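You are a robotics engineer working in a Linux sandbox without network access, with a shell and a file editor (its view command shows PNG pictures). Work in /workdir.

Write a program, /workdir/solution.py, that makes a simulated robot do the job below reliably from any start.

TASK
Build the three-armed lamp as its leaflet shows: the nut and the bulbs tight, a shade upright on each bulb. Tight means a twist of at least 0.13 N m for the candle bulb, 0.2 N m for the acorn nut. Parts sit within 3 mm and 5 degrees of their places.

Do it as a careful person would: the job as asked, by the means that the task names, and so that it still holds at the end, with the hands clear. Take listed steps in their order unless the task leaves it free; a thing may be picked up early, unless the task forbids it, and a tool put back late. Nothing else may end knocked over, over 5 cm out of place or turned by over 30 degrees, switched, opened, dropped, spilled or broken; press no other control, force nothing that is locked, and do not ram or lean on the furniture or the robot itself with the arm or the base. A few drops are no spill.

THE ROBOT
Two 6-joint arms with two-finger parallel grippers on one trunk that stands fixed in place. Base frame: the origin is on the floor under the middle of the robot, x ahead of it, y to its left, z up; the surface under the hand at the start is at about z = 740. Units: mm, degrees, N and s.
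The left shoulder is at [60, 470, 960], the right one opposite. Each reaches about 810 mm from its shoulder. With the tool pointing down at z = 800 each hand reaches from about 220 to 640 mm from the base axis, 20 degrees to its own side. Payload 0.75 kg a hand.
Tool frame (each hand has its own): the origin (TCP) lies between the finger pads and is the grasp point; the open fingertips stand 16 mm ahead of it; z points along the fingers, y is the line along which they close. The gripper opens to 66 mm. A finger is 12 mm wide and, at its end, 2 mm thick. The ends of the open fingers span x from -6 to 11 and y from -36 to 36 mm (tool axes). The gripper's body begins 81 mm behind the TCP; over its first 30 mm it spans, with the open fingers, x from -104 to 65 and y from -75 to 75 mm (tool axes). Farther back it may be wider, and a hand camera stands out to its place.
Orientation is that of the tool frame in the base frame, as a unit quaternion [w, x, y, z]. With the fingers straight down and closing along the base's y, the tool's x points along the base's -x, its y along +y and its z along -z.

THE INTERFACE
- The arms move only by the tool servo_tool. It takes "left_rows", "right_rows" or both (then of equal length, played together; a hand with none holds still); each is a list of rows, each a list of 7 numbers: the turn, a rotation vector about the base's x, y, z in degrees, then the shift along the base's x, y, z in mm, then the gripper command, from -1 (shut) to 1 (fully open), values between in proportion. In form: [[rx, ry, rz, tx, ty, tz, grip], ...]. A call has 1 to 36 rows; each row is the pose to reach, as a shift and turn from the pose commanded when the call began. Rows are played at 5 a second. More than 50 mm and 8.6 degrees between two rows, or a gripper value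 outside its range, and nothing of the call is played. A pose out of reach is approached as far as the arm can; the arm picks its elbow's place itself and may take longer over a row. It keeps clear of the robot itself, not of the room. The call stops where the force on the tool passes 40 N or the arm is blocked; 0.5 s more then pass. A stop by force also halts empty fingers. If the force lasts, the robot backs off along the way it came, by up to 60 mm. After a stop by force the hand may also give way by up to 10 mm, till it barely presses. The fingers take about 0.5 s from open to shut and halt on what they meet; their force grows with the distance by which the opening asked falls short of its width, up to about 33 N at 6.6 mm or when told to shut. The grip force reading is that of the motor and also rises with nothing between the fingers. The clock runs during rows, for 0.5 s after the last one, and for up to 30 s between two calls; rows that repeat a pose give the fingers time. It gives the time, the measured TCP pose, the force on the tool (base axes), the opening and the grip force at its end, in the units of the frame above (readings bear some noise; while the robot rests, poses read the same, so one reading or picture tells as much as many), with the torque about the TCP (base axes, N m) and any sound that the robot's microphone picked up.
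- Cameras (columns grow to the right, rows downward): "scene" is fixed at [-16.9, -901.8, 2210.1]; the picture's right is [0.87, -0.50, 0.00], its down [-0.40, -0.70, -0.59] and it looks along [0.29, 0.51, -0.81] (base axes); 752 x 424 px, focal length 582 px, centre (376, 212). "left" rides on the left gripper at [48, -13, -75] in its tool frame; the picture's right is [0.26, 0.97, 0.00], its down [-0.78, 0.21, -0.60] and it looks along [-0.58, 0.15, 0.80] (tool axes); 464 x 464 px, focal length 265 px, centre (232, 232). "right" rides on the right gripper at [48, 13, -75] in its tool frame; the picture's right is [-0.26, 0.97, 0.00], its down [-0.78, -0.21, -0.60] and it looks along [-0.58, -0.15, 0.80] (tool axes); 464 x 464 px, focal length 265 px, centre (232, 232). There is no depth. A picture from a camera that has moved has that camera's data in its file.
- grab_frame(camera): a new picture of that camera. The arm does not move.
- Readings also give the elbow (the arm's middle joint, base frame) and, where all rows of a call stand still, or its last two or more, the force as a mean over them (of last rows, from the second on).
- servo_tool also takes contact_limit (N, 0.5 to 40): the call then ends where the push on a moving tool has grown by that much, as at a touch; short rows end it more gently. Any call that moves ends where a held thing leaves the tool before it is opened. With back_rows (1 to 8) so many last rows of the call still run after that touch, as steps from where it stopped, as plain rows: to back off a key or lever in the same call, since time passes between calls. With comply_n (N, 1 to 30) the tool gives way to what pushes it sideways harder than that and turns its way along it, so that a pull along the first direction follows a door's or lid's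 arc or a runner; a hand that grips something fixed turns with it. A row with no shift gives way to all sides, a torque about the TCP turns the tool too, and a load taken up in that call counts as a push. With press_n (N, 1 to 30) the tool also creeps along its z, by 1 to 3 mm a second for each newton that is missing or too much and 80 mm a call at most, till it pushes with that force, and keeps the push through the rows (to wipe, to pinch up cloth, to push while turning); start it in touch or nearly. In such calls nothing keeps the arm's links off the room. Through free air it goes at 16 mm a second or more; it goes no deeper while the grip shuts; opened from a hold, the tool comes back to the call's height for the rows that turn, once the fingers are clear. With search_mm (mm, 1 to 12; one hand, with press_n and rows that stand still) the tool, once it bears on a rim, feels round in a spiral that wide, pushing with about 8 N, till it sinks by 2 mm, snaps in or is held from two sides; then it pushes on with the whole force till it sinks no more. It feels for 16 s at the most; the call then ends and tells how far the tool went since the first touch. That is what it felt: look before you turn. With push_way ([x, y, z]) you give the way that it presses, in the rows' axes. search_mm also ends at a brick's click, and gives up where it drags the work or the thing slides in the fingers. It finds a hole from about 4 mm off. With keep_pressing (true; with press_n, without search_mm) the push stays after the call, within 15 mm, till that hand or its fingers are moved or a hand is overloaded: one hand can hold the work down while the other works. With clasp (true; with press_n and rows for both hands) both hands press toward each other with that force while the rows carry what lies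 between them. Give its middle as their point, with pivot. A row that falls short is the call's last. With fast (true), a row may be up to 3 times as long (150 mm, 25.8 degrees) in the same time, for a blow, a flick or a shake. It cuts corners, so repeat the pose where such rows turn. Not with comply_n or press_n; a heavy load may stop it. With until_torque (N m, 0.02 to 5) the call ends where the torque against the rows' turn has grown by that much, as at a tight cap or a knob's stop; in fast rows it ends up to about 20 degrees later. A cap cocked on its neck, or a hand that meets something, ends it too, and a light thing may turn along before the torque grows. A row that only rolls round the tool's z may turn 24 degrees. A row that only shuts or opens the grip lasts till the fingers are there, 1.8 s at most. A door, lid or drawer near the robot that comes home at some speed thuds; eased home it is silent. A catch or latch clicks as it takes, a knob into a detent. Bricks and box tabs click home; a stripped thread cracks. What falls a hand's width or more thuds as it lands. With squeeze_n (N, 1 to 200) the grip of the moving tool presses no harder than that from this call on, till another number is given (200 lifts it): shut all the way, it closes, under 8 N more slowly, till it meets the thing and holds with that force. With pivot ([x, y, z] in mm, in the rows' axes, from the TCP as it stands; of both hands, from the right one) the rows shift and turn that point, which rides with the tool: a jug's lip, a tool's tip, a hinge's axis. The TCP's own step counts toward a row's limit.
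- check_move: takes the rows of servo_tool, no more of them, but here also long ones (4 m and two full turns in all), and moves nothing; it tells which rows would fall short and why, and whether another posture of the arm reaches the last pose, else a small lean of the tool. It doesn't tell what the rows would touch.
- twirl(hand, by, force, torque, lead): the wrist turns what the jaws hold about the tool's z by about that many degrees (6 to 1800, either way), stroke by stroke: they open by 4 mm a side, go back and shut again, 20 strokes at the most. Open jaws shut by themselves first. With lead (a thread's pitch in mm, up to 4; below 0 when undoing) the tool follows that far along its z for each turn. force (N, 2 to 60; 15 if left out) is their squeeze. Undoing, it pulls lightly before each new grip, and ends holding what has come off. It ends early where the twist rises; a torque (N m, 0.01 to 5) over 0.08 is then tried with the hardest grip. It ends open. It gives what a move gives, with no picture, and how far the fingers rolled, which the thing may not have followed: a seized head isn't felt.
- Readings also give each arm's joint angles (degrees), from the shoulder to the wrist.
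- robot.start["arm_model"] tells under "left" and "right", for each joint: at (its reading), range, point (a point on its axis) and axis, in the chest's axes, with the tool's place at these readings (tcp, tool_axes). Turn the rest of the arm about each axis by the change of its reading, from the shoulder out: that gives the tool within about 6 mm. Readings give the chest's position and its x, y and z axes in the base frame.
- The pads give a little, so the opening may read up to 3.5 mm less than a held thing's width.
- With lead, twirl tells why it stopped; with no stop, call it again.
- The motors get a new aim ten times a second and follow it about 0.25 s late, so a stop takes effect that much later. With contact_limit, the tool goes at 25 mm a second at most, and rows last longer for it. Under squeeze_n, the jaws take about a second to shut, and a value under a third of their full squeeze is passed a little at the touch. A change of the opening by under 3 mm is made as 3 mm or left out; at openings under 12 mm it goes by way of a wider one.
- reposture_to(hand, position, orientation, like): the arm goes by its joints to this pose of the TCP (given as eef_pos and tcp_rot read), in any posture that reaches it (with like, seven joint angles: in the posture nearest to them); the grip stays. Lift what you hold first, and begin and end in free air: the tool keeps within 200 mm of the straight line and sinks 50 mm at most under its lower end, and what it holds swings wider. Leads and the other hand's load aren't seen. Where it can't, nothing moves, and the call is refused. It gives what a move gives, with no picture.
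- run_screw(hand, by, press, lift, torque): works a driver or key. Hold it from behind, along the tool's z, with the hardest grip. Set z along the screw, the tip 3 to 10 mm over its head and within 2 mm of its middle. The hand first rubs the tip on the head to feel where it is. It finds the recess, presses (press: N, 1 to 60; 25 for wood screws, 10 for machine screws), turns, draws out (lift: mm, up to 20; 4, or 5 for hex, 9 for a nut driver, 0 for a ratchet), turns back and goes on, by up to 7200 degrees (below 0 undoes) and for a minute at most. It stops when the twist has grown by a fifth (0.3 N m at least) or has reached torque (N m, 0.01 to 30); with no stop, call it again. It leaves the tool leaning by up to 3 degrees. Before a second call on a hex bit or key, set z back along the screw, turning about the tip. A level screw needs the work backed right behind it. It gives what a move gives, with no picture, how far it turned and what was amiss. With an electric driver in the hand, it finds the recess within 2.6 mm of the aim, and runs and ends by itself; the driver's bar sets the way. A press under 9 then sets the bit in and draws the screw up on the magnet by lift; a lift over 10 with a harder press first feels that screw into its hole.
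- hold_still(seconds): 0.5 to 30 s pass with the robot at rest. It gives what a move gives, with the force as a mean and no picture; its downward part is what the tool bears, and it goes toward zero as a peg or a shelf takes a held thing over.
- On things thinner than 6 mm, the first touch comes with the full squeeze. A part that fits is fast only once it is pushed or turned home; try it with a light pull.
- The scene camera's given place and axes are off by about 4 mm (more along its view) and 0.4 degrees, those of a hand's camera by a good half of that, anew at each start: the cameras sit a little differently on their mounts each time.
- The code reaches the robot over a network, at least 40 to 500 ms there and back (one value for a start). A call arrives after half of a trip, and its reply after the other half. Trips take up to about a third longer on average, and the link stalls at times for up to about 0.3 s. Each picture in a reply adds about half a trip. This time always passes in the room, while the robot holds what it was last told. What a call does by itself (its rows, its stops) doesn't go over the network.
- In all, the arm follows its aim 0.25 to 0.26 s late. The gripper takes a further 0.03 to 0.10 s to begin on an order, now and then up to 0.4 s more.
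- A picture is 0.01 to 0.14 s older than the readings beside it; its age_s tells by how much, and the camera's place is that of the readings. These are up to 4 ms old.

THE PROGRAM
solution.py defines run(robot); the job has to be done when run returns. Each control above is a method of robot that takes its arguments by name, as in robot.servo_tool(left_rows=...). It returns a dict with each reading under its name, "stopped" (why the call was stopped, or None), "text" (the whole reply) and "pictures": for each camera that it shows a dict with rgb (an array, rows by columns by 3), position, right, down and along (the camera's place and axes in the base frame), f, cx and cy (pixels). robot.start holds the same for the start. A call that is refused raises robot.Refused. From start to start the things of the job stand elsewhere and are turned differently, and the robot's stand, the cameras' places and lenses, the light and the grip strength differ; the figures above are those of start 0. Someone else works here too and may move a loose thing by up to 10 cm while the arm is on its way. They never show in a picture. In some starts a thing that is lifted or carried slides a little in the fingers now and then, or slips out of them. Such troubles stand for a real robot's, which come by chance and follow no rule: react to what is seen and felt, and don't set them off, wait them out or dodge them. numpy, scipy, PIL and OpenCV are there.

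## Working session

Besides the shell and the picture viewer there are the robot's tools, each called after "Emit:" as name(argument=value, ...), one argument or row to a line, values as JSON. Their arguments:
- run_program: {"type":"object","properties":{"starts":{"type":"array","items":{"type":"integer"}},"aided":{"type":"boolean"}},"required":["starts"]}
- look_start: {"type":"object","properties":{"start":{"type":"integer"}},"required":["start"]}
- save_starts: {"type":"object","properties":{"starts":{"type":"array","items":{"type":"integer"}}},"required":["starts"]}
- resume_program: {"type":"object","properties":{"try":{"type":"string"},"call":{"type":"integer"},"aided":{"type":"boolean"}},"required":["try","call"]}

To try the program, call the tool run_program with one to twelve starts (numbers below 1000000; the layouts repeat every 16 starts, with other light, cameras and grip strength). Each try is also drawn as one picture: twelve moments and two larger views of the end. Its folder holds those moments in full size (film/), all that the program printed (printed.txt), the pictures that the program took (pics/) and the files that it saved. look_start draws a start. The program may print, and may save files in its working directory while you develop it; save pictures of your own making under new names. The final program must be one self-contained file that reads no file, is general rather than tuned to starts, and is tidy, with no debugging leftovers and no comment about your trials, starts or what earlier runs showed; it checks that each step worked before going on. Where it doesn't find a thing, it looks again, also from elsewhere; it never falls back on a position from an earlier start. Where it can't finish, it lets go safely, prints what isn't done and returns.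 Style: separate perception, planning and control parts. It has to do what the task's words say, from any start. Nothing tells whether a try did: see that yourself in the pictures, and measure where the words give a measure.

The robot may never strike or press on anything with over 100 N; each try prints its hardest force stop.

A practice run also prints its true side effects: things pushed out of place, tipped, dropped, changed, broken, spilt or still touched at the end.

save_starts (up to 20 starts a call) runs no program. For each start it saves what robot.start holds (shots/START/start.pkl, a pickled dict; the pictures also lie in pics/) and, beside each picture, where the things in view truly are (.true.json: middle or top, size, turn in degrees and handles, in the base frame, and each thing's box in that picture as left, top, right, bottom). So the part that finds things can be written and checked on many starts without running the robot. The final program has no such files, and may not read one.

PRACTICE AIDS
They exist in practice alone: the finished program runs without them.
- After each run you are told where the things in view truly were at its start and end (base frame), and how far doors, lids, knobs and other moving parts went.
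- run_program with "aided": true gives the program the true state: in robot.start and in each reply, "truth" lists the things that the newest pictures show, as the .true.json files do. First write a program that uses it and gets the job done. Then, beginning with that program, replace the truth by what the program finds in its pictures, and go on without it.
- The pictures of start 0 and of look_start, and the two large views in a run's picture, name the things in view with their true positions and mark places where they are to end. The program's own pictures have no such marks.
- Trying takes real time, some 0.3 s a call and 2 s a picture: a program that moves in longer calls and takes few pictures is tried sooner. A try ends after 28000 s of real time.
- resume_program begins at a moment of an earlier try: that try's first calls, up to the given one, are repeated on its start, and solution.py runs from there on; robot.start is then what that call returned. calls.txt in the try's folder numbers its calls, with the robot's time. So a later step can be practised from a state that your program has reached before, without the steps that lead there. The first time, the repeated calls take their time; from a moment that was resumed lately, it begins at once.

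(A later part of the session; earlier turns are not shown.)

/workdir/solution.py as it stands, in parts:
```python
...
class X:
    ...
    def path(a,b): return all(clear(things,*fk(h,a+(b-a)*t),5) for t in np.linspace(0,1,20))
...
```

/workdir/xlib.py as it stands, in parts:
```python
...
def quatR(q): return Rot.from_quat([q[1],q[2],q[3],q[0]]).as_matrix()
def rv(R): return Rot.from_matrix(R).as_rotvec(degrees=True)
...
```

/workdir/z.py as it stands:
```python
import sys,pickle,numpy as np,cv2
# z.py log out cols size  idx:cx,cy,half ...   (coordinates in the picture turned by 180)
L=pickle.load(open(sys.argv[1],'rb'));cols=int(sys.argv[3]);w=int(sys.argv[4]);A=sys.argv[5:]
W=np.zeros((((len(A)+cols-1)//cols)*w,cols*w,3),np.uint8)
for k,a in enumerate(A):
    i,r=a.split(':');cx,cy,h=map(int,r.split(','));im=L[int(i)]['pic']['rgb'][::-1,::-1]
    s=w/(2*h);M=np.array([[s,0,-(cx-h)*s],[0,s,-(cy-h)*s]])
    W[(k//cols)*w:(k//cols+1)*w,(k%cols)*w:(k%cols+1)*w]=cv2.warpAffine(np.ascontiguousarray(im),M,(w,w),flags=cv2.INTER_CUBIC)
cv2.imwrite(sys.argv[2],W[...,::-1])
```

```bash
cd /workdir; cat > t.py <<'E'
import pickle,numpy as np,cv2
from xlib import *
np.set_printoptions(precision=2,suppress=True,linewidth=170)
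for h in('left','right'):
  acc=[]
  for i in range(16):
    d=pickle.load(open(f'shots/{i}/start.pkl','rb'));c=d['pictures'][h]
    P=np.array(d[h+'_eef_pos']);RR=quatR(d[h+'_tcp_rot']);Rc=np.array([c['right'],c['down'],c['along']]).T
    g=c['rgb'].astype(np.float32);acc.append(g)
    m=RR.T@Rc
    if i==0:m0=m
    print(h,i,RR.T@(c['position']-P),rv(m@m0.T),c['f'],c['cx'])
  a=np.array(acc);dark=(a.max(3)<75)&(a.max(3)-a.min(3)<16)
  cv2.imwrite(f'v/{h}.png',cv2.resize((dark.mean(0)*255).astype(np.uint8),None,fx=1.7,fy=1.7))
  print(m0.T)
cv2.imwrite('v/a.png',np.hstack([cv2.imread('v/left.png'),cv2.imread('v/right.png')]))
E
python3 t.py
```

```text
left 0 [ 46.87 -13.77 -75.22] [-0.  0.  0.] 265.1 232.0
left 1 [ 48.32 -13.22 -75.25] [ 0.04 -0.17  0.11] 265.1 232.0
left 2 [ 47.59 -11.57 -75.58] [ 0.06 -0.06  0.02] 265.1 232.0
left 3 [ 46.85 -13.58 -75.33] [ 0.04 -0.07  0.1 ] 265.1 232.0
left 4 [ 48.7  -13.68 -75.55] [-0.03 -0.18  0.07] 265.1 232.0
left 5 [ 47.51 -11.27 -75.87] [ 0.02 -0.05 -0.02] 265.1 232.0
left 6 [ 48.61 -11.38 -75.37] [ 0.18 -0.17 -0.13] 265.1 232.0
left 7 [ 46.81 -11.42 -75.47] [-0.03 -0.15  0.21] 265.1 232.0
left 8 [ 48.31 -11.63 -75.65] [ 0.05 -0.13  0.03] 265.1 232.0
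left 9 [ 47.27 -13.97 -75.54] [ 0.18 -0.25  0.05] 265.1 232.0
left 10 [ 46.68 -11.98 -75.55] [ 0.09 -0.12  0.01] 265.1 232.0
left 11 [ 47.1  -13.72 -75.37] [ 0.12 -0.09  0.06] 265.1 232.0
left 12 [ 48.5  -13.98 -75.62] [ 0.07 -0.12  0.02] 265.1 232.0
left 13 [ 47.97 -13.77 -75.32] [-0.04 -0.14 -0.06] 265.1 232.0
left 14 [ 48.35 -13.43 -75.28] [-0.    0.03  0.04] 265.1 232.0
left 15 [ 48.51 -12.13 -75.26] [ 0.03 -0.18 -0.04] 265.1 232.0
[[ 0.26  0.97 -0.  ]
 [-0.78  0.21 -0.6 ]
 [-0.58  0.15  0.8 ]]
right 0 [ 47.75  13.24 -74.92] [-0.  0. -0.] 265.1 232.0
right 1 [ 47.63  12.38 -75.14] [-0.06 -0.24  0.  ] 265.1 232.0
right 2 [ 48.2   12.64 -74.66] [-0.12 -0.11  0.01] 265.1 232.0
right 3 [ 47.63  13.03 -75.32] [-0.09 -0.13  0.04] 265.1 232.0
right 4 [ 46.75  12.53 -74.74] [-0.11 -0.24 -0.07] 265.1 232.0
right 5 [ 47.96  12.43 -75.32] [-0.11 -0.21 -0.12] 265.1 232.0
right 6 [ 47.78  12.23 -75.16] [-0.06 -0.13 -0.17] 265.1 232.0
right 7 [ 48.15  12.68 -75.34] [-0.17 -0.15  0.11] 265.1 232.0
right 8 [ 47.88  12.23 -75.23] [-0.01 -0.2  -0.02] 265.1 232.0
right 9 [ 47.29  12.99 -75.28] [ 0.07 -0.34 -0.08] 265.1 232.0
right 10 [ 48.15  12.59 -75.04] [-0.06 -0.14 -0.07] 265.1 232.0
right 11 [ 47.38  12.79 -74.91] [-0.1  -0.2  -0.04] 265.1 232.0
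right 12 [ 46.9   12.78 -74.96] [-0.06 -0.13 -0.05] 265.1 232.0
right 13 [ 47.29  12.64 -75.25] [-0.19 -0.11 -0.14] 265.1 232.0
right 14 [ 47.23  12.84 -75.18] [-0.05 -0.07 -0.1 ] 265.1 232.0
right 15 [ 48.03  12.73 -75.02] [-0.06 -0.26 -0.06] 265.1 232.0
[[-0.26  0.97  0.  ]
 [-0.78 -0.21 -0.59]
 [-0.57 -0.15  0.8 ]]
```

View /workdir/v/a.png

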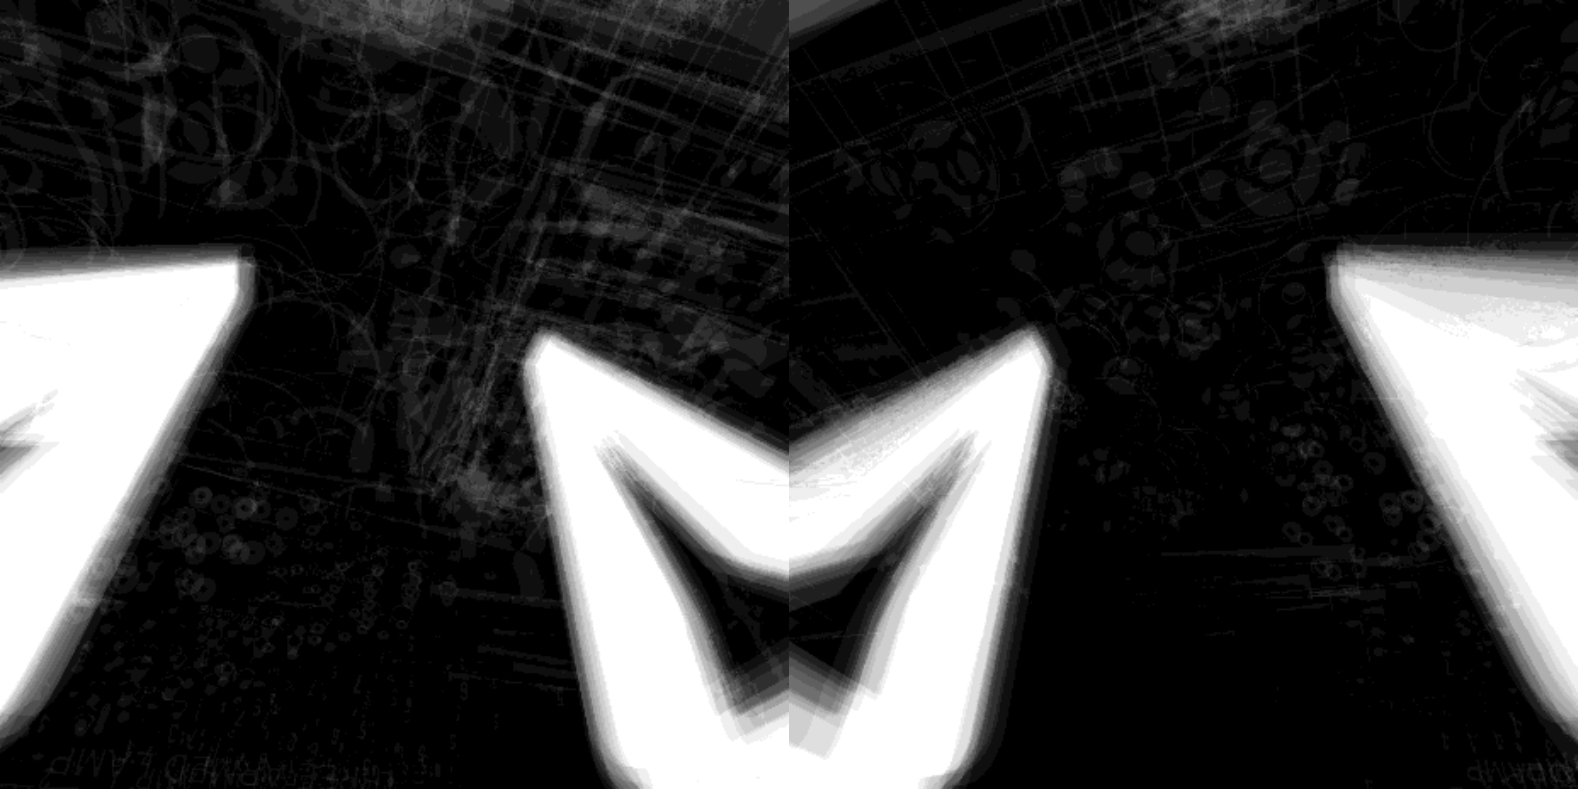

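```bash
mkdir -p /workdir/src /workdir/dev; cd /workdir; cat > src/a_geometry.py <<'E'
"""Builds the three-armed lamp: arms, cover, nut, sleeves, bulbs and shades, in the leaflet's order.

The file runs from geometry and part models over perception, planning and control to the job.
Lengths are in mm, angles in degrees; a pose is a 4 x 4 matrix in the base frame.
"""
import itertools

import cv2
import numpy as np
from scipy import ndimage
from scipy.spatial.transform import Rotation

# ======================================================================================
# Geometry
# ======================================================================================

X, Y, Z = np.eye(3)
TABLE_Z = 740.0
HANDS = ("left", "right")


def norm(v):
    return np.linalg.norm(v, axis=-1)


def unit(v):
    v = np.asarray(v, float)
    return v / np.maximum(norm(v), 1e-9)[..., None]


def dot(a, b):
    return np.sum(a * b, axis=-1)


def angle_between(a, b):
    return np.degrees(np.arccos(np.clip(dot(unit(a), unit(b)), -1, 1)))


def turn(vector):
    """Rotation matrices from rotation vectors."""
    vector = np.array(vector, float)
    matrices = Rotation.from_rotvec(vector.reshape(-1, 3), degrees=True).as_matrix()
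    return matrices.reshape(vector.shape + (3,))


def turn_vector(R):
    vectors = Rotation.from_matrix(np.reshape(R, (-1, 3, 3))).as_rotvec(degrees=True)
    return vectors.reshape(np.shape(R)[:-1])


def about(axis, angles):
    return turn(np.multiply.outer(angles, axis))


def turn_onto(a, b):
    """The shortest rotation that takes direction a to direction b."""
    axis = np.cross(a, b)
    if norm(axis) < 1e-9:
        axis = np.cross(a, X if abs(unit(a)[0]) < 0.9 else Y)
    return turn(unit(axis) * angle_between(a, b))


def pose(position=(0, 0, 0), R=np.eye(3)):
    position, R = np.asarray(position, float), np.asarray(R, float)
    T = np.zeros(np.broadcast_shapes(position.shape[:-1], R.shape[:-2]) + (4, 4))
    T[..., :3, :3], T[..., :3, 3], T[..., 3, 3] = R, position, 1
    return T


def pos(T):
    return T[..., :3, 3]


def rot(T):
    return T[..., :3, :3]


def axis_z(T):
    return T[..., :3, 2]


def inverse(T):
    back = np.swapaxes(rot(T), -1, -2)
    return pose(-(back @ pos(T)[..., None])[..., 0], back)


def apply(T, points):
    """Points (n x 3) moved by one pose, or by each pose of a stack."""
    return points @ np.swapaxes(rot(T), -1, -2) + pos(T)[..., None, :]


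def shifted(T, shift):
    return pose(pos(T) + shift, rot(T))


def nudged(T, step):
    """T turned about its own origin by step[:3] and shifted by step[3:], in the outer axes."""
    return pose(pos(T) + step[..., 3:], turn(step[..., :3]) @ rot(T))


def difference(A, B):
    """The step that nudges B onto A."""
    return np.concatenate([turn_vector(rot(A) @ np.swapaxes(rot(B), -1, -2)), pos(A) - pos(B)], -1)


def frame(z, y):
    """Rotations with the given z axis, and a y axis as near to the given one as may be."""
    z = unit(z)
    x = unit(np.cross(y, z))
    return np.stack([x, np.cross(z, x), np.broadcast_to(z, x.shape)], -1)


def heading(angles, rise=0.0):
    a, e = np.broadcast_arrays(np.radians(angles), np.radians(rise))
    return np.stack([np.cos(a) * np.cos(e), np.sin(a) * np.cos(e), np.sin(e)], -1)


def azimuth(v):
    return np.degrees(np.arctan2(v[..., 1], v[..., 0]))


def wrap(angles):
    return (angles + 180) % 360 - 180


def motion_jacobian(levers):
    """How points at these levers from a body's origin move with the body's step."""
    J = np.zeros((len(levers), 3, 6))
    J[:, :, :3] = np.radians(np.cross(np.eye(3)[None], levers[:, None]).transpose(0, 2, 1))
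    J[:, :, 3:] = np.eye(3)
    return J


# ======================================================================================
# Kinematics
# ======================================================================================

class Kinematics:
    """One arm: its joints' geometry, and the zero offsets that part true from read angles."""

    LIMITS = np.array([[-175, 175], [-104, 70], [2, 178], [-175, 175], [-105, 126], [-175, 175.0]])
    UPPER = np.array([59.6, 0, 300.0])
    FORE = 300.0
    HAND = 199.7

    def __init__(self, hand):
        side = 1 if hand == "left" else -1
        self.shoulder = np.array([60.0, 470.0 * side, 960.0])
        self.signs = np.array([-side, 1, 1, -side, 1, -side], float)
        self.offsets = np.zeros(6)

    def links(self, joints, true=True):
        """Elbow, wrist and tool pose for joint readings."""
        a = (joints + self.offsets * true) * self.signs
        base = about(Z, a[..., 0])
        elbow = self.shoulder + base @ about(Y, a[..., 1]) @ self.UPPER
        fore = base @ about(Y, a[..., 1] + a[..., 2])
        wrist = elbow + fore[..., 2] * self.FORE
        R = fore @ about(Z, a[..., 3]) @ about(Y, a[..., 4]) @ about(Z, a[..., 5])
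        return elbow, wrist, pose(wrist + R[..., 2] * self.HAND, R)

    def tool(self, joints, true=True):
        return self.links(joints, true)[2]

    def solve(self, T, true=True):
        """Joint readings (... x 2 x 6) for tool poses, with the wrist bent either way; NaN out of reach."""
        w = pos(T) - axis_z(T) * self.HAND - self.shoulder
        upper = norm(self.UPPER)
        crank = np.arctan2(self.UPPER[0], self.UPPER[2])
        cosine = (dot(w, w) - upper ** 2 - self.FORE ** 2) / (2 * upper * self.FORE)
        bend = np.arccos(np.clip(cosine, -1, 1))
        lean = np.arctan2(norm(w[..., :2]), w[..., 2])
        lean = lean - np.arctan2(self.FORE * np.sin(bend), upper + self.FORE * np.cos(bend))
        arm = np.stack([azimuth(w), np.degrees(lean - crank), np.degrees(bend + crank)], -1)
        fore = about(Z, arm[..., 0]) @ about(Y, arm[..., 1] + arm[..., 2])
        M = np.swapaxes(fore, -1, -2) @ rot(T)
        wrist = np.degrees(np.stack([np.arctan2(M[..., 1, 2], M[..., 0, 2]),
                                     np.arccos(np.clip(M[..., 2, 2], -1, 1)),
                                     np.arctan2(M[..., 2, 1], -M[..., 2, 0])], -1))
        flipped = wrap(wrist * [1, -1, 1] + [180, 0, 180])
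        both = np.stack([np.concatenate([arm, w], -1) for w in (wrist, flipped)], -2)
        both[np.abs(cosine) > 1] = np.nan
        return both * self.signs - self.offsets * true

    def nearest(self, T, joints, true=True):
        """The solution nearest to the given readings."""
        both = self.solve(T, true)
        both[..., [3, 5]] = (joints[..., None, :] + wrap(both - joints[..., None, :]))[..., [3, 5]]
        gaps = np.abs(both - joints[..., None, :]).sum(-1)
        return np.where((gaps[..., 1] < gaps[..., 0])[..., None], both[..., 1, :], both[..., 0, :])

    def room(self, joints):
        """Degrees left to the nearest joint end or to a stretched elbow; negative beyond."""
        left = np.minimum(joints - self.LIMITS[:, 0], self.LIMITS[:, 1] - joints).min(-1)
        return np.nan_to_num(np.minimum(left, (joints[..., 2] - 20) / 2), nan=-99)
E
cat > src/b_shapes.py <<'E'


# ======================================================================================
# Shapes: distances for clearance and sight lines, edges for matching with pictures
# ======================================================================================

BRASS, DARK, WHITE, RED, WOOD, CLOTH = range(6)


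def polyline_distance(points, line):
    best = np.full(points.shape[:-1], np.inf)
    for a, b in zip(line[:-1], line[1:]):
        along = np.clip(dot(points - a, b - a) / max(dot(b - a, b - a), 1e-9), 0, 1)
        best = np.minimum(best, norm(points - a - along[..., None] * (b - a)))
    return best


def spread(a, b, gap):
    """Evenly spaced points inside the segment from a to b."""
    count = max(1, round(float(norm(b - a)) / gap))
    return a + np.outer((np.arange(count) + 0.5) / count, b - a)


class Field:
    """A function of the plane, tabulated round an outline and continued outward like a distance."""

    def __init__(self, outline, function):
        self.low, self.high = outline.min(0) - 20, outline.max(0) + 20
        self.cell = max(0.25, (self.high - self.low).max() / 500)
        axes = [np.arange(a, b + 2 * self.cell, self.cell) for a, b in zip(self.low, self.high)]
        self.values = function(np.stack(np.meshgrid(*axes, indexing="ij"), -1)).astype(np.float32)

    def __call__(self, u, v):
        cu, cv = np.clip(u, self.low[0], self.high[0]), np.clip(v, self.low[1], self.high[1])
        i = ((cu - self.low[0]) / self.cell + 0.5).astype(np.intp)
        j = ((cv - self.low[1]) / self.cell + 0.5).astype(np.intp)
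        return np.hypot(self.values[i, j], np.hypot(u - cu, v - cv)) * np.sign(self.values[i, j])


class Turned:
    """A profile of (radius, height) corners, anticlockwise, swept round a z axis.

    With `square` it is swept round a rectangle whose half sides exceed the radius by that pair.
    """

    def __init__(self, material, profile, place=pose(), square=None):
        self.material, self.place, self.square = material, place, square
        self.profile = np.array(profile, float)
        self.field = None
        sides = np.diff(self.profile, axis=0)
        self.normals = unit(np.stack([sides[:, 1], -sides[:, 0]], -1))

    def _signed_distance(self, points):
        mirrored = np.stack([np.abs(points[..., 0]), points[..., 1]], -1)
        inside = np.zeros(points.shape[:-1], bool)
        for a, b in zip(self.profile, np.roll(self.profile, -1, 0)):
            if a[1] != b[1]:
                crossing = a[0] + (mirrored[..., 1] - a[1]) * (b[0] - a[0]) / (b[1] - a[1])
                inside ^= ((a[1] > mirrored[..., 1]) != (b[1] > mirrored[..., 1])) & (mirrored[..., 0] < crossing)
        return np.maximum(polyline_distance(mirrored, self.profile), 1e-3) * np.where(inside, -1, 1)

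    def distance(self, points):
        if self.field is None:
            self.field = Field(self.profile, self._signed_distance)
        p = (points - pos(self.place)) @ rot(self.place)
        if self.square is None:
            return self.field(np.hypot(p[..., 0], p[..., 1]), p[..., 2])
        u, v = np.abs(p[..., 0]) - self.square[0], np.abs(p[..., 1]) - self.square[1]
        return self.field(np.maximum(np.maximum(u, v), 0), p[..., 2])

    def _ring(self, radius, height, gap):
        """Points round the axis, with the level outward direction at each."""
        if self.square is None:
            out = heading(np.linspace(0, 360, max(8, int(6.3 * radius / gap)), endpoint=False))
            return out * radius + Z * height, out
        half = np.array([radius + self.square[0], radius + self.square[1], 0])
        sides = [(spread((o + np.cross(Z, o)) * half, (o - np.cross(Z, o)) * half, gap), o) for o in (X, Y, -X, -Y)]
        return (np.vstack([p for p, _ in sides]) + Z * height,
                np.vstack([np.tile(o, (len(p), 1)) for p, o in sides]))

    def surface(self, gap):
        """Points on the surface, and its normals there."""
        points, normals = [], []
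        for a, b, n in zip(self.profile[:-1], self.profile[1:], self.normals):
            for radius, height in spread(a, b, gap):
                ring, out = self._ring(radius, height, gap)
                points.append(ring)
                normals.append(out * n[0] + Z * n[1])
        return apply(self.place, np.vstack(points)), np.vstack(normals) @ rot(self.place).T

    def edges(self, eye, gap):
        """Rows of point, tangent and the normals of the two faces, for the edges seen from the eye."""
        eye = (eye - pos(self.place)) @ rot(self.place)
        rows = []
        closed = np.allclose(self.profile[0], self.profile[-1])
        for k in range(0 if closed else 1, len(self.profile) - 1):
            before, after = self.normals[k - 1], self.normals[k]
            ring, out = self._ring(*self.profile[k], gap)
            n1, n2 = out * before[0] + Z * before[1], out * after[0] + Z * after[1]
            shown = (dot(before, after) < 0.85) | (dot(eye - ring, n1) * dot(eye - ring, n2) < 0)
            rows.append(np.stack([ring, np.cross(Z, out), n1, n2], 1)[shown])
        for a, b, n in zip(self.profile[:-1], self.profile[1:], self.normals):
            if n[0] > 0.05:
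                rows += self._lengthwise_edges(a, b, n, eye, gap)
        rows = np.vstack(rows) @ rot(self.place).T
        rows[:, 0] += pos(self.place)
        return rows

    def _lengthwise_edges(self, a, b, n, eye, gap):
        if self.square is None:
            cosine = (dot(a, n) - eye[2] * n[1]) / max(norm(eye[:2]) * n[0], 1e-9)
            if abs(cosine) >= 0.98:
                return []
            outs = heading(azimuth(eye) + np.degrees(np.arccos(cosine)) * np.array([1, -1]))
            lines = [(o * a[0], o * b[0], o, o) for o in outs]
        else:
            extra = np.array([*self.square, 0])
            lines = [((o + t) * (a[0] + extra), (o + t) * (b[0] + extra), o, t) for o in (X, -X) for t in (Y, -Y)]
        rows = []
        for start, end, o1, o2 in lines:
            start, end = start + Z * a[1], end + Z * b[1]
            rest = [unit(end - start), o1 * n[0] + Z * n[1], o2 * n[0] + Z * n[1]]
            rows.append(np.array([[point, *rest] for point in spread(start, end, gap)]))
        return rows


class Tube:
    """A round tube along a line of (x, z) points."""

    def __init__(self, material, line, radius):
        self.material, self.line, self.radius = material, np.array(line, float), radius
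        self.field = None

    def distance(self, points):
        if self.field is None:
            self.field = Field(self.line, lambda p: np.maximum(polyline_distance(p, self.line), 1e-3))
        return np.hypot(self.field(points[..., 0], points[..., 2]), points[..., 1]) - self.radius

    def _core(self, gap):
        line = np.insert(self.line, 1, 0, axis=1)
        pieces = [(spread(a, b, gap), unit(b - a)) for a, b in zip(line[:-1], line[1:])]
        return np.vstack([p for p, _ in pieces]), np.vstack([np.tile(t, (len(p), 1)) for p, t in pieces])

    def surface(self, gap):
        core, along = self._core(gap)
        normals = np.vstack([np.cross(along, Y) * c + Y * s for c, s, _ in heading(np.arange(0, 360, 60))])
        return np.tile(core, (6, 1)) + normals * self.radius, normals

    def edges(self, eye, gap):
        core, along = self._core(gap)
        side = unit(np.cross(along, eye - core))
        return np.vstack([np.stack([core + s * self.radius, along, s, s], 1) for s in (side, -side)])


def block(material, low, high):
    low, high = np.array(low, float), np.array(high, float)
    half = (high - low) / 2
    r = min(half[:2])
    profile = [(0, -half[2]), (r, -half[2]), (r, half[2]), (0, half[2])]
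    return Turned(material, profile, pose((low + high) / 2), square=(half[0] - r, half[1] - r))


class Shape:
    """A rigid thing made of pieces. `round_` says that a turn about its z axis changes nothing."""

    def __init__(self, name, pieces, round_=False):
        self.name, self.pieces, self.round = name, pieces, round_
        samples = [piece.surface(4.0) for piece in pieces]
        self.points = np.vstack([p for p, _ in samples])
        self.normals = np.vstack([n for _, n in samples])
        self.materials = np.concatenate([np.full(len(p), piece.material) for (p, _), piece in zip(samples, pieces)])
        self.middle = (self.points.min(0) + self.points.max(0)) / 2
        self.radius = norm(self.points - self.middle).max() + 2

    def distance(self, points):
        return np.minimum.reduce([piece.distance(points) for piece in self.pieces])

    def edges(self, eye, gap):
        """Points, tangents, outward directions, whether each lies on an outline, and materials."""
        parts = [piece.edges(eye, gap) for piece in self.pieces]
        materials = np.concatenate([np.full(len(rows), piece.material) for rows, piece in zip(parts, self.pieces)])
        point, tangent, n1, n2 = np.vstack(parts).transpose(1, 0, 2)
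        sight = unit(eye - point)
        facing = np.stack([dot(sight, n1), dot(sight, n2)])
        shown = facing.max(0) > -0.12
        outline = facing.min(0) < 0.08
        return point[shown], tangent[shown], unit(n1 + n2)[shown], outline[shown], materials[shown]


class Thing:
    """A shape at a pose."""

    def __init__(self, shape, T):
        self.shape, self.T = shape, T

    @property
    def middle(self):
        return apply(self.T, self.shape.middle[None])[0]

    def distance(self, points, within):
        """Distances of points from the thing, cut off at `within`."""
        result = np.full(points.shape[:-1], float(within))
        offset = points - self.middle
        near = np.einsum("...i,...i", offset, offset) < (self.shape.radius + within) ** 2
        if near.any():
            result[near] = np.minimum(within, self.shape.distance((points[near] - pos(self.T)) @ rot(self.T)))
        return result
E
python3 z.py runs/004_start4/log.pkl v/a.png 3 560 9:240,365,100 14:170,365,100 56:130,170,75 11:250,285,50 75:200,300,90 69:235,290,80
```

```text
(no output)
```

View /workdir/v/a.png

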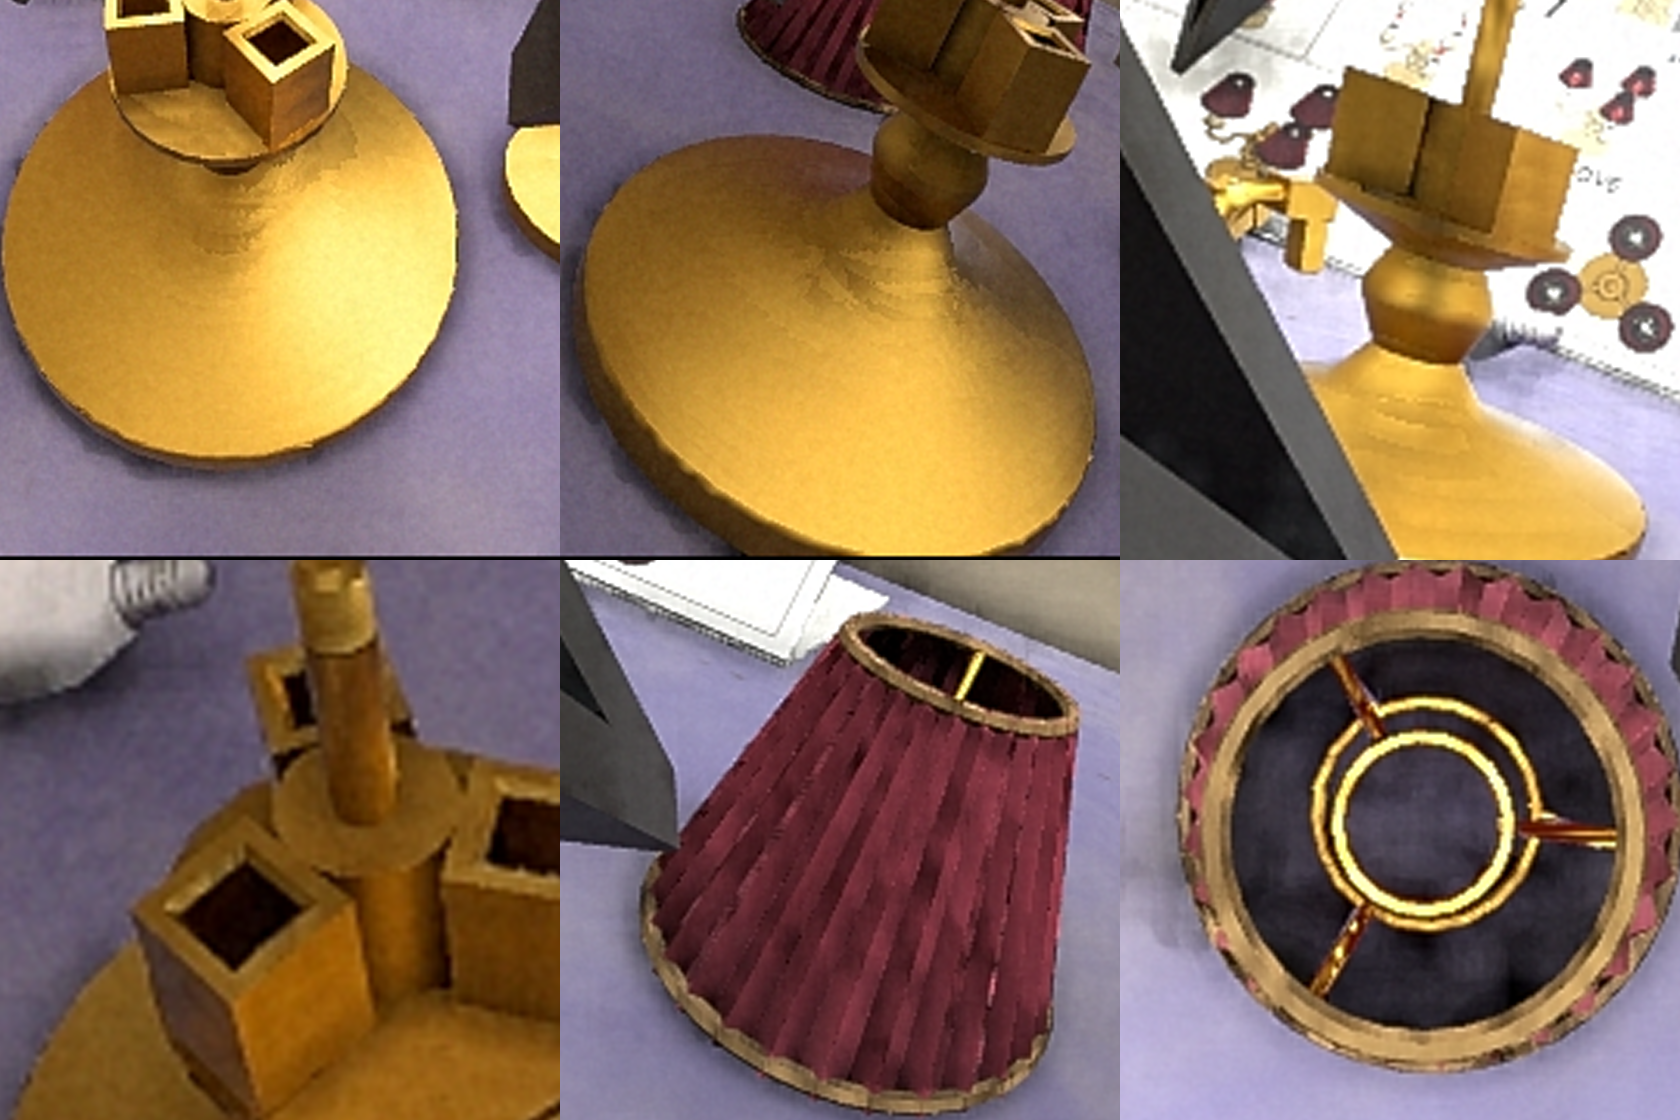

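```bash
cd /workdir; cat > t.py <<'E'
import pickle,numpy as np,cv2
np.set_printoptions(precision=2,suppress=True,linewidth=170)
import matplotlib
E
python3 t.py; cat > t.py <<'E'
import pickle,numpy as np,cv2
np.set_printoptions(precision=2,suppress=True,linewidth=170)
H=np.zeros((400,400));H2=np.zeros((400,400))
for i in range(16):
    d=pickle.load(open(f'shots/{i}/start.pkl','rb'));s=''
    for h in('left','right'):
        im=d['pictures'][h]['rgb'];f=cv2.GaussianBlur(im.astype(np.float32),(0,0),1)+4
        b=np.log(f[...,2]/f[...,1]);r=np.log(f[...,0]/f[...,1]);l=f[...,1]
        t=(b>0.1)&(l>50)&(b>r)
        mb,mr,ml=np.median(b[t]),np.median(r[t]),np.median(l[t])
        noise=np.median(abs(im[...,1][t]-cv2.medianBlur(im[...,1],5)[t].astype(float)))
        s+=f' | b {mb:.2f} r {mr:.2f} G {ml:.0f} ({np.percentile(l[t],5):.0f}-{np.percentile(l[t],95):.0f}) sat {(im[...,2][t]>250).mean():.2f} n {noise:.1f} fing {np.median(f[380:440,20:60].reshape(-1,3),0)-4}'
        u=np.clip(((r-mr)*200+100),0,399).astype(int);v=np.clip((-(b-mb)*200+60),0,399).astype(int);np.add.at(H,(v,u),1)
        w=np.clip(np.log(l/ml)*100+260,0,399).astype(int);np.add.at(H2,(v,w),1)
    print(i,s)
o=np.hstack([H,H2]);o=(np.log1p(o)/np.log1p(o.max())*255).astype(np.uint8);o=cv2.applyColorMap(o,cv2.COLORMAP_TURBO)
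o[60::40,::4]=255;o[::4,100:400:40]=255;o[::4,410::50]=255
cv2.imwrite('v/a.png',cv2.resize(o,None,fx=1.6,fy=1.6))
E
python3 t.py
```

```text
0  | b 0.21 r 0.05 G 121 (83-141) sat 0.00 n 1.0 fing [252.11 251.95 248.8 ] | b 0.19 r 0.04 G 126 (97-138) sat 0.00 n 1.0 fing [25.43 25.47 24.22]
1  | b 0.22 r -0.00 G 132 (106-147) sat 0.00 n 1.0 fing [157.34 153.53 140.45] | b 0.29 r -0.10 G 129 (63-142) sat 0.00 n 1.0 fing [22.82 26.23 26.81]
2  | b 0.25 r 0.02 G 86 (62-104) sat 0.00 n 1.0 fing [168.52 174.51 177.28] | b 0.20 r 0.04 G 127 (94-139) sat 0.00 n 1.0 fing [28.09 27.17 25.02]
3  | b 0.27 r -0.00 G 118 (77-133) sat 0.00 n 1.0 fing [205.86 215.2  217.43] | b 0.25 r -0.01 G 142 (105-155) sat 0.00 n 2.0 fing [32.31 33.1  32.66]
4  | b 0.21 r 0.11 G 85 (61-105) sat 0.00 n 2.0 fing [112.16  96.41  80.35] | b 0.18 r 0.05 G 164 (127-182) sat 0.00 n 1.0 fing [45.02 44.98 44.74]
5  | b 0.22 r 0.01 G 115 (81-130) sat 0.00 n 1.0 fing [211.3  219.41 213.96] | b 0.20 r 0.05 G 143 (109-155) sat 0.00 n 1.0 fing [33.58 32.89 31.68]
6  | b 0.22 r 0.04 G 116 (79-130) sat 0.00 n 1.0 fing [185.52 175.7  149.93] | b 0.22 r 0.03 G 134 (101-147) sat 0.00 n 1.0 fing [29.2  28.66 27.36]
7  | b 0.25 r 0.03 G 113 (82-125) sat 0.00 n 1.0 fing [216.22 219.33 220.41] | b 0.21 r 0.05 G 128 (98-140) sat 0.00 n 1.0 fing [28.83 26.85 24.75]
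8  | b 0.27 r 0.01 G 92 (66-104) sat 0.00 n 1.0 fing [184.23 190.5  193.61] | b 0.22 r 0.03 G 131 (93-142) sat 0.00 n 1.0 fing [32.22 31.43 30.13]
9  | b 0.26 r -0.01 G 97 (70-111) sat 0.00 n 1.0 fing [203.24 214.57 216.74] | b 0.24 r -0.03 G 171 (116-188) sat 0.00 n 1.0 fing [41.07 44.57 46.08]
10  | b 0.23 r 0.03 G 117 (79-136) sat 0.00 n 1.0 fing [230.51 235.05 234.39] | b 0.21 r -0.00 G 136 (99-147) sat 0.00 n 1.0 fing [34.92 37.4  36.8 ]
11  | b 0.24 r -0.00 G 81 (60-92) sat 0.00 n 1.0 fing [95.18 92.35 79.99] | b 0.21 r 0.01 G 132 (102-143) sat 0.00 n 1.0 fing [34.37 35.74 34.77]
12  | b 0.22 r 0.04 G 110 (75-131) sat 0.00 n 0.0 fing [157.32 145.56 120.23] | b 0.20 r 0.02 G 129 (96-142) sat 0.00 n 1.0 fing [28.01 27.92 27.1 ]
13  | b 0.23 r 0.05 G 118 (83-131) sat 0.00 n 1.0 fing [231.16 229.45 227.61] | b 0.19 r 0.04 G 110 (89-122) sat 0.00 n 1.0 fing [25.41 25.08 23.37]
14  | b 0.20 r 0.07 G 108 (80-127) sat 0.00 n 1.0 fing [168.06 157.86 140.53] | b 0.25 r 0.02 G 122 (91-134) sat 0.00 n 1.0 fing [30.7  31.26 32.9 ]
15  | b 0.22 r 0.02 G 101 (70-117) sat 0.00 n 1.0 fing [140.27 132.9  113.33] | b 0.20 r 0.05 G 151 (112-164) sat 0.00 n 1.0 fing [38.32 36.32 33.95]Traceback (most recent call last):
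  File "/workdir/t.py", line 3, in <module>
    import matplotlib
ModuleNotFoundError: No module named 'matplotlib'
```

View /workdir/v/a.png

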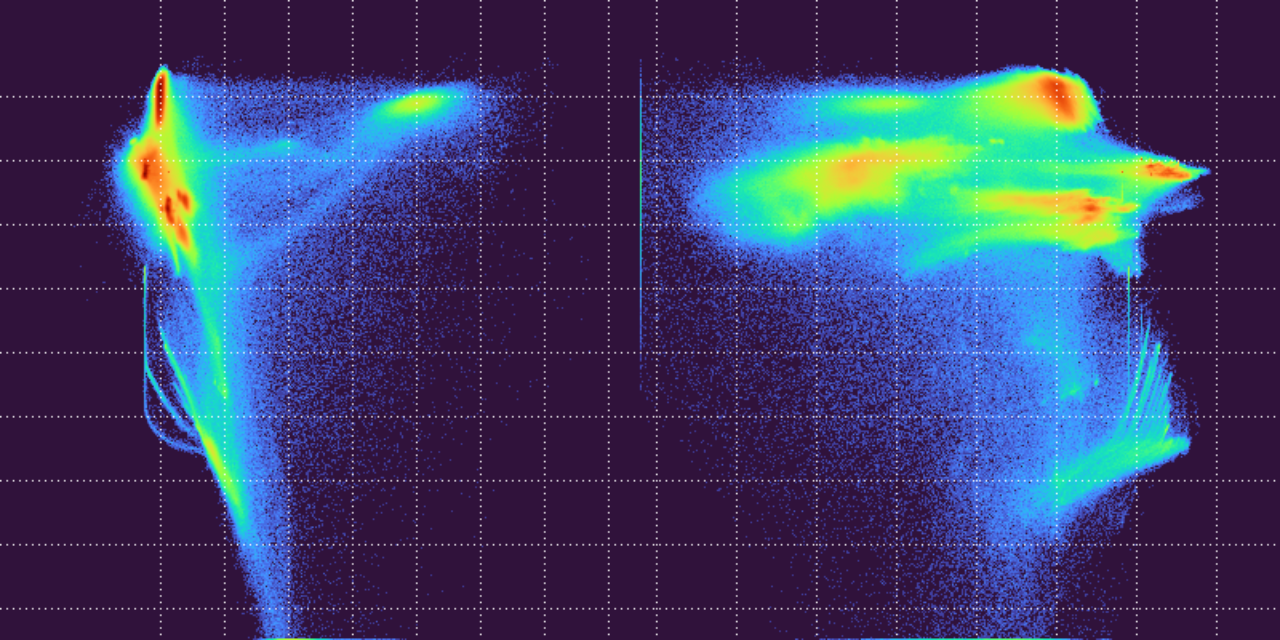

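```bash
cd /workdir; cat > src/d_pictures.py <<'E'


# ======================================================================================
# Perception: pictures, and where they were taken from
# ======================================================================================

def blur(image, sigma):
    return cv2.GaussianBlur(image, (0, 0), sigma)


def sample(image, uv):
    uv = uv.astype(np.float32)
    flat = uv.reshape(-1, uv.shape[-2], 2)
    values = cv2.remap(image, flat[..., 0], flat[..., 1], cv2.INTER_LINEAR, borderMode=cv2.BORDER_REPLICATE)
    return values.reshape(uv.shape[:-1] + image.shape[2:])


def ramp(values, zero, one):
    return np.clip((values - zero) / (one - zero), 0, 1)


def log_colour(rgb, sigma):
    """Log blue and red against green, and log green."""
    logs = np.log(blur(rgb.astype(np.float32), sigma) + 4)
    return logs[..., 2] - logs[..., 1], logs[..., 0] - logs[..., 1], logs[..., 1]


class Camera:
    """A hand camera: its seat on the tool, and the table's colour as it sees it."""

    def __init__(self, hand, kinematics):
        side = 1 if hand == "left" else -1
        axes = frame([-0.5755, 0.1542 * side, 0.8032], [-0.7758, 0.2079 * side, -0.5958])
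        self.hand, self.kinematics = hand, kinematics
        self.nominal = pose([47.6, -12.7 * side, -75.3], axes)
        self.mount = self.nominal.copy()
        self.colours = []

    def place(self, joints):
        return self.kinematics.tool(joints) @ self.mount

    def table_colour(self, rgb):
        blue, red, light = log_colour(rgb[::3, ::3], 0.7)
        table = (blue > 0.1) & (blue > red) & (light > 3.9)
        if table.mean() > 0.15 or not self.colours:
            self.colours.append([np.median(channel[table]) for channel in (blue, red, light)])
        return np.median(self.colours, 0)


class Picture:
    """A hand camera's picture with its pose, its colour classes and what the own fingers hide."""

    def __init__(self, camera, data, joints, opening):
        self.camera, self.rgb, self.opening = camera, data["rgb"], opening
        self.focal, self.centre = data["f"], np.array([data["cx"], data["cy"]]) - 0.5
        self.size = np.array(self.rgb.shape[1::-1])
        told = pose(data["position"], frame(data["along"], data["down"]))
        self.joints = camera.kinematics.nearest(told @ inverse(camera.nominal), joints, true=False)
        if np.isnan(self.joints).any():
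            self.joints = joints
        self.T = camera.place(self.joints)
        self.colour = blur(self.rgb.astype(np.float32), 0.6)
        self.classes = self._classify(camera.table_colour(self.rgb))
        self.fingers = self._finger_mask()

    @property
    def tool(self):
        return self.T @ inverse(self.camera.mount)

    def _classify(self, table):
        blue, red, light = (channel - level for channel, level in zip(log_colour(self.rgb, 0.8), table))
        plain = ramp(blue, -0.10, -0.16) * ramp(red, 0.22, 0.14)
        classes = np.zeros(self.rgb.shape[:2] + (6,), np.float32)
        classes[..., BRASS] = ramp(blue, -0.42, -0.62) * ramp(red, 0.75, 0.55)
        classes[..., DARK] = plain * ramp(blue, -0.42, -0.32) * ramp(light, -0.25, -0.55)
        classes[..., WHITE] = plain * ramp(blue, -0.50, -0.40) * ramp(light, -0.5, -0.1) * ramp(red, 0.09, 0.04)
        classes[..., RED] = ramp(red, 0.25, 0.45) * ramp(blue, -0.55, -0.35)
        classes[..., WOOD] = ramp(blue, -0.24, -0.34) * ramp(blue, -0.66, -0.52) * ramp(red, 0.25, 0.17)
        classes[..., CLOTH] = ramp(blue, -0.17, -0.10) * ramp(red, 0.16, 0.08) * ramp(light, -1.4, -1.0)
        return classes

    def _finger_mask(self):
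        mask = np.zeros(self.rgb.shape[:2], np.uint8)
        for corners in finger_hulls(self.opening):
            local = apply(inverse(self.camera.mount), corners)
            uv = local[:, :2] / np.maximum(local[:, 2:], 4) * self.focal + self.centre
            cv2.fillConvexPoly(mask, cv2.convexHull(np.round(uv).astype(np.int32)), 1)
        return cv2.dilate(mask, np.ones((9, 9), np.uint8)) > 0

    def project(self, points):
        """Pixels and depths."""
        local = (points - pos(self.T)) @ rot(self.T)
        return local[..., :2] / np.maximum(local[..., 2:], 1) * self.focal + self.centre, local[..., 2]

    def sees(self, points, margin=3):
        """Pixels of the points, and whether they are in the picture and clear of the fingers."""
        uv, depth = self.project(points)
        inside = (depth > 15) & (uv > margin).all(-1) & (uv < self.size - 1 - margin).all(-1)
        pixels = np.clip(uv + 0.5, 0, self.size - 1).astype(np.intp)
        return pixels, inside & ~self.fingers[pixels[..., 1], pixels[..., 0]]

    def rays(self, uv):
        return np.concatenate([(uv - self.centre) / self.focal, np.ones(uv.shape[:-1] + (1,))], -1) @ rot(self.T).T

    def on_level(self, uv, height=TABLE_Z):
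        rays = self.rays(uv)
        return pos(self.T) + rays * ((height - self.T[2, 3]) / rays[..., 2:])


class Grain:
    """The table's colour grain seen from straight above; it ties pictures to each other."""

    CORNER = np.array([150.0, -780.0])
    EXTENT = np.array([870.0, 1560.0])

    def __init__(self, cell, values, weights):
        self.cell, self.values, self.weights = cell, values, weights

    @classmethod
    def of(cls, picture, cell):
        f, (cx, cy) = picture.focal, picture.centre
        offset = np.append(cls.CORNER, TABLE_Z) - pos(picture.T)
        H = np.array([[f, 0, cx], [0, f, cy], [0, 0, 1]]) @ rot(picture.T).T @ np.column_stack([Y * cell, X * cell, offset])
        rows, columns = (cls.EXTENT / cell).astype(int)

        def flattened(image):
            return cv2.warpPerspective(image, H, (columns, rows), flags=cv2.INTER_LINEAR | cv2.WARP_INVERSE_MAP)

        table = (picture.classes[..., CLOTH] > 0.5) & (picture.colour[..., 2] < 250) & (picture.colour[..., 1] > 35)
        table = cv2.erode(cv2.morphologyEx(table.astype(np.uint8), cv2.MORPH_CLOSE, np.ones((3, 3))), np.ones((9, 9)))
        depth = (H[2, 0] * np.arange(columns) + H[2, 1] * np.arange(rows)[:, None] + H[2, 2]).astype(np.float32)
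        footprint = np.maximum(depth ** 2 / np.float32(f * -offset[2]), 0.8)
        mask = ((flattened(table.astype(np.float32)) > 0.99) & (depth > 10) & (footprint < 3.4)).astype(np.float32)
        tint = flattened(log_colour(picture.rgb, 0.9)[0]) * mask
        fine, coarse = (blur(tint, s) / (blur(mask, s) + 1e-4) for s in (1.0, 4.7))
        return cls(cell, (fine - coarse) * mask, mask / footprint ** 2)

    @classmethod
    def merged(cls, grains):
        weights = sum(g.weights for g in grains)
        return cls(grains[0].cell, sum(g.values * g.weights for g in grains) / (weights + 1e-6), weights)

    def matches(self, other, reach, half=13, step=17):
        """Pairs of table points, here and in the other grain, that look alike."""
        both = ((self.weights > 0) & (other.weights > 0)).astype(np.float32)
        if both[::8, ::8].sum() < 20:
            return np.zeros((0, 2, 3))
        r = int(np.ceil(reach / self.cell))
        wide = np.pad(other.values, r + half)
        filled = cv2.boxFilter(both, -1, (2 * half + 1,) * 2, borderType=cv2.BORDER_CONSTANT)
        pairs = []
        for i, j in np.argwhere(filled[half:-half:step, half:-half:step] > 0.72) * step + half:
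            patch = self.values[i - half:i + half + 1, j - half:j + half + 1]
            C = cv2.matchTemplate(wide[i:i + 2 * (r + half) + 1, j:j + 2 * (r + half) + 1], patch, cv2.TM_CCORR_NORMED)
            a, b = np.unravel_index(C.argmax(), C.shape)
            if C[a, b] < 0.6 or min(a, b) == 0 or max(a, b) == 2 * r:
                continue
            N = C[a - 1:a + 2, b - 1:b + 2].astype(float)
            skew = (N[0, 2] + N[2, 0] - N[0, 0] - N[2, 2]) / 4
            curve = np.array([[2 * N[1, 1] - N[0, 1] - N[2, 1], skew], [skew, 2 * N[1, 1] - N[1, 0] - N[1, 2]]])
            if np.linalg.eigvalsh(curve)[0] > 0.004:
                peak = np.linalg.solve(curve, [(N[2, 1] - N[0, 1]) / 2, (N[1, 2] - N[1, 0]) / 2])
                pairs.append([[i, j], np.array([i + a - r, j + b - r]) + peak])
        flat = np.reshape(pairs, (-1, 2, 2)) * self.cell + self.CORNER
        return np.concatenate([flat, np.full(flat.shape[:2] + (1,), TABLE_Z)], -1)


def ground_jacobian(picture, points):
    """How the table points under fixed pixels move with the camera's step."""
    levers = points - pos(picture.T)
    J = motion_jacobian(levers)
    return J[:, :2] - (levers[:, :2] / levers[:, 2:])[:, :, None] * J[:, 2:]


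class Calibration:
    """Finds the joints' zero offsets and the cameras' seats from pictures that share table grain."""

    PRIOR = np.array([1.0, 1.0, 1.0, 2.5, 4.0, 3.0, 0.3, 0.3, 0.3, 1.8, 1.8, 1.8])
    PLAY = np.array([0.07, 0.07, 0.07, 0.35, 0.35, 0.35])

    def __init__(self, cameras):
        self.cameras = cameras
        self.values = np.zeros((2, 12))
        self.grain = None

    def _adopt(self):
        for hand, values in zip(HANDS, self.values):
            camera = self.cameras[hand]
            camera.kinematics.offsets = values[:6].copy()
            camera.mount = nudged(camera.nominal, values[6:])

    def _prediction(self, picture):
        """The camera's pose by the joints, and how it changes with that hand's twelve values."""
        camera, steps = picture.camera, np.eye(6) * 0.01
        T = camera.place(picture.joints)
        varied = [camera.place(picture.joints + steps), camera.kinematics.tool(picture.joints) @ nudged(camera.mount, steps)]
        return T, difference(np.concatenate(varied), T).T / 0.01

    def _adjust(self, pictures, links, noise):
        count = 24 + 6 * len(pictures)
        for round_ in range(9):
            H, g = np.zeros((count, count)), np.zeros(count)
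            H[:24, :24] = np.diag(np.tile(self.PRIOR, 2) ** -2.0)
            g[:24] = H[:24, :24] @ self.values.ravel()

            def add(columns, J, residuals, weights):
                H[np.ix_(columns, columns)] += J.T @ (J * weights[:, None])
                g[columns] += J.T @ (residuals * weights)

            own = [24 + 6 * k + np.arange(6) for k in range(len(pictures))]
            for picture, columns in zip(pictures, own):
                T, J = self._prediction(picture)
                gap = difference(picture.T, T)
                shared = 12 * HANDS.index(picture.camera.hand) + np.arange(12)
                add(np.r_[columns, shared], np.hstack([np.eye(6), -J]), gap, 1 / (self.PLAY ** 2 + gap ** 2 / 6))
            scale = noise * max(1, 8 * 0.55 ** round_)
            for i, j, uv_i, uv_j in links:
                a, b = pictures[i].on_level(uv_i), pictures[j].on_level(uv_j)
                J = np.concatenate([ground_jacobian(pictures[i], (a + b) / 2), -ground_jacobian(pictures[j], (a + b) / 2)], 2)
                weights = 0.5 / (scale ** 2 + norm(a - b) ** 2)
                add(np.r_[own[i], own[j]], J.reshape(-1, 12), (a - b)[:, :2].ravel(), np.repeat(weights, 2))
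            step = -np.linalg.solve(H, g)
            self.values += step[:24].reshape(2, 12)
            self._adopt()
            for picture, columns in zip(pictures, own):
                picture.T = nudged(picture.T, step[columns])
        self.doubt = np.sqrt(np.diag(np.linalg.inv(H))[:24]).reshape(2, 12)

    def solve(self, pictures):
        passes = [(2.6, 65, 4.0), (1.5, 22, 1.5)] * (self.grain is None) + [(1.5, 6, 0.7), (1.5, 4, 0.6)]
        for cell, reach, noise in passes:
            grains = [Grain.of(picture, cell) for picture in pictures]
            links = []
            for i, j in itertools.combinations(range(len(pictures)), 2):
                pairs = grains[i].matches(grains[j], reach)
                if len(pairs) >= 3:
                    links.append((i, j, pictures[i].project(pairs[:, 0])[0], pictures[j].project(pairs[:, 1])[0]))
            self._adjust(pictures, links, noise)
        self.grain = Grain.merged([Grain.of(picture, 1.5) for picture in pictures])

    def register(self, picture):
        """Refine a picture's pose against the table's grain; returns how many patches agree."""
        pairs = Grain.of(picture, 1.5).matches(self.grain, 7)
        if len(pairs) < 5:
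            return 0
        uv, told = picture.project(pairs[:, 0])[0], picture.T
        for scale in (3, 1.5, 0.8, 0.6, 0.6):
            gaps = (picture.on_level(uv) - pairs[:, 1])[:, :2]
            J = ground_jacobian(picture, pairs[:, 1]).reshape(-1, 6)
            weights = np.repeat(1 / (scale ** 2 + norm(gaps) ** 2), 2)
            drift = difference(picture.T, told)
            prior = 1 / (2 * self.PLAY ** 2 + drift ** 2 / 6)
            H = J.T @ (J * weights[:, None]) + np.diag(prior)
            picture.T = nudged(picture.T, -np.linalg.solve(H, J.T @ (gaps.ravel() * weights) + prior * drift))
        return int((norm(gaps) < 1.2).sum())
E
cat > src/c_parts.py <<'E'
def finger_hulls(opening):
    h=opening/2
    return [np.array([[-6,s*h,16],[6,s*h,16],[6,s*(h+2),16],[-6,s*(h+2),16],[18,s*h,-55],[-18,s*h,-55],[18,s*(h+40),-35],[-18,s*(h+40),-35]],float) for s in(1,-1)]
E
cat > build.sh <<'E'
#!/bin/bash
# build.sh [extra dev file]  -> solution.py ; lib.py always holds the sources alone
cd /workdir; cat src/[a-z]_*.py > lib.py; cat lib.py "$@" > solution.py
E
chmod +x build.sh; ./build.sh; cat > dev/cal4.py <<'E'
import sys;sys.path.insert(0,'.')
from lib import *
import pickle,time
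np.set_printoptions(precision=2,suppress=True,linewidth=170)
L=pickle.load(open('runs/004_start4/log.pkl','rb'))
cams={h:Camera(h,Kinematics(h)) for h in HANDS}
P=[Picture(cams[l['hand']],l['pic'],l['q'],66) for l in L]
c=Calibration(cams);t=time.time();c.solve(P);print(time.time()-t);print(c.values,'\n',c.doubt)
E=np.array([difference(p.T,p.camera.place(p.joints)) for p in P]);print(np.sqrt((E**2).mean(0)),np.median(abs(E),0))
pickle.dump(([p.T for p in P],c.values),open('runs/004_start4/cal.pkl','wb'))
E
python3 dev/cal4.py
```

```text
30.799574851989746
[[-0.9   0.22 -0.33  0.67  3.61 -1.36  0.05  0.14 -0.03  1.35  1.46  0.06]
 [ 0.43  0.01  0.29  0.2  -0.2   2.13 -0.23  0.21  0.01  1.44  1.    3.36]] 
 [[0.02 0.03 0.04 0.01 0.02 0.3  0.02 0.02 0.3  0.1  0.26 0.14]
 [0.02 0.03 0.04 0.02 0.03 0.3  0.02 0.02 0.3  0.12 0.27 0.19]]
[0.06 0.06 0.05 0.46 0.42 0.35] [0.04 0.02 0.03 0.15 0.21 0.17]
```

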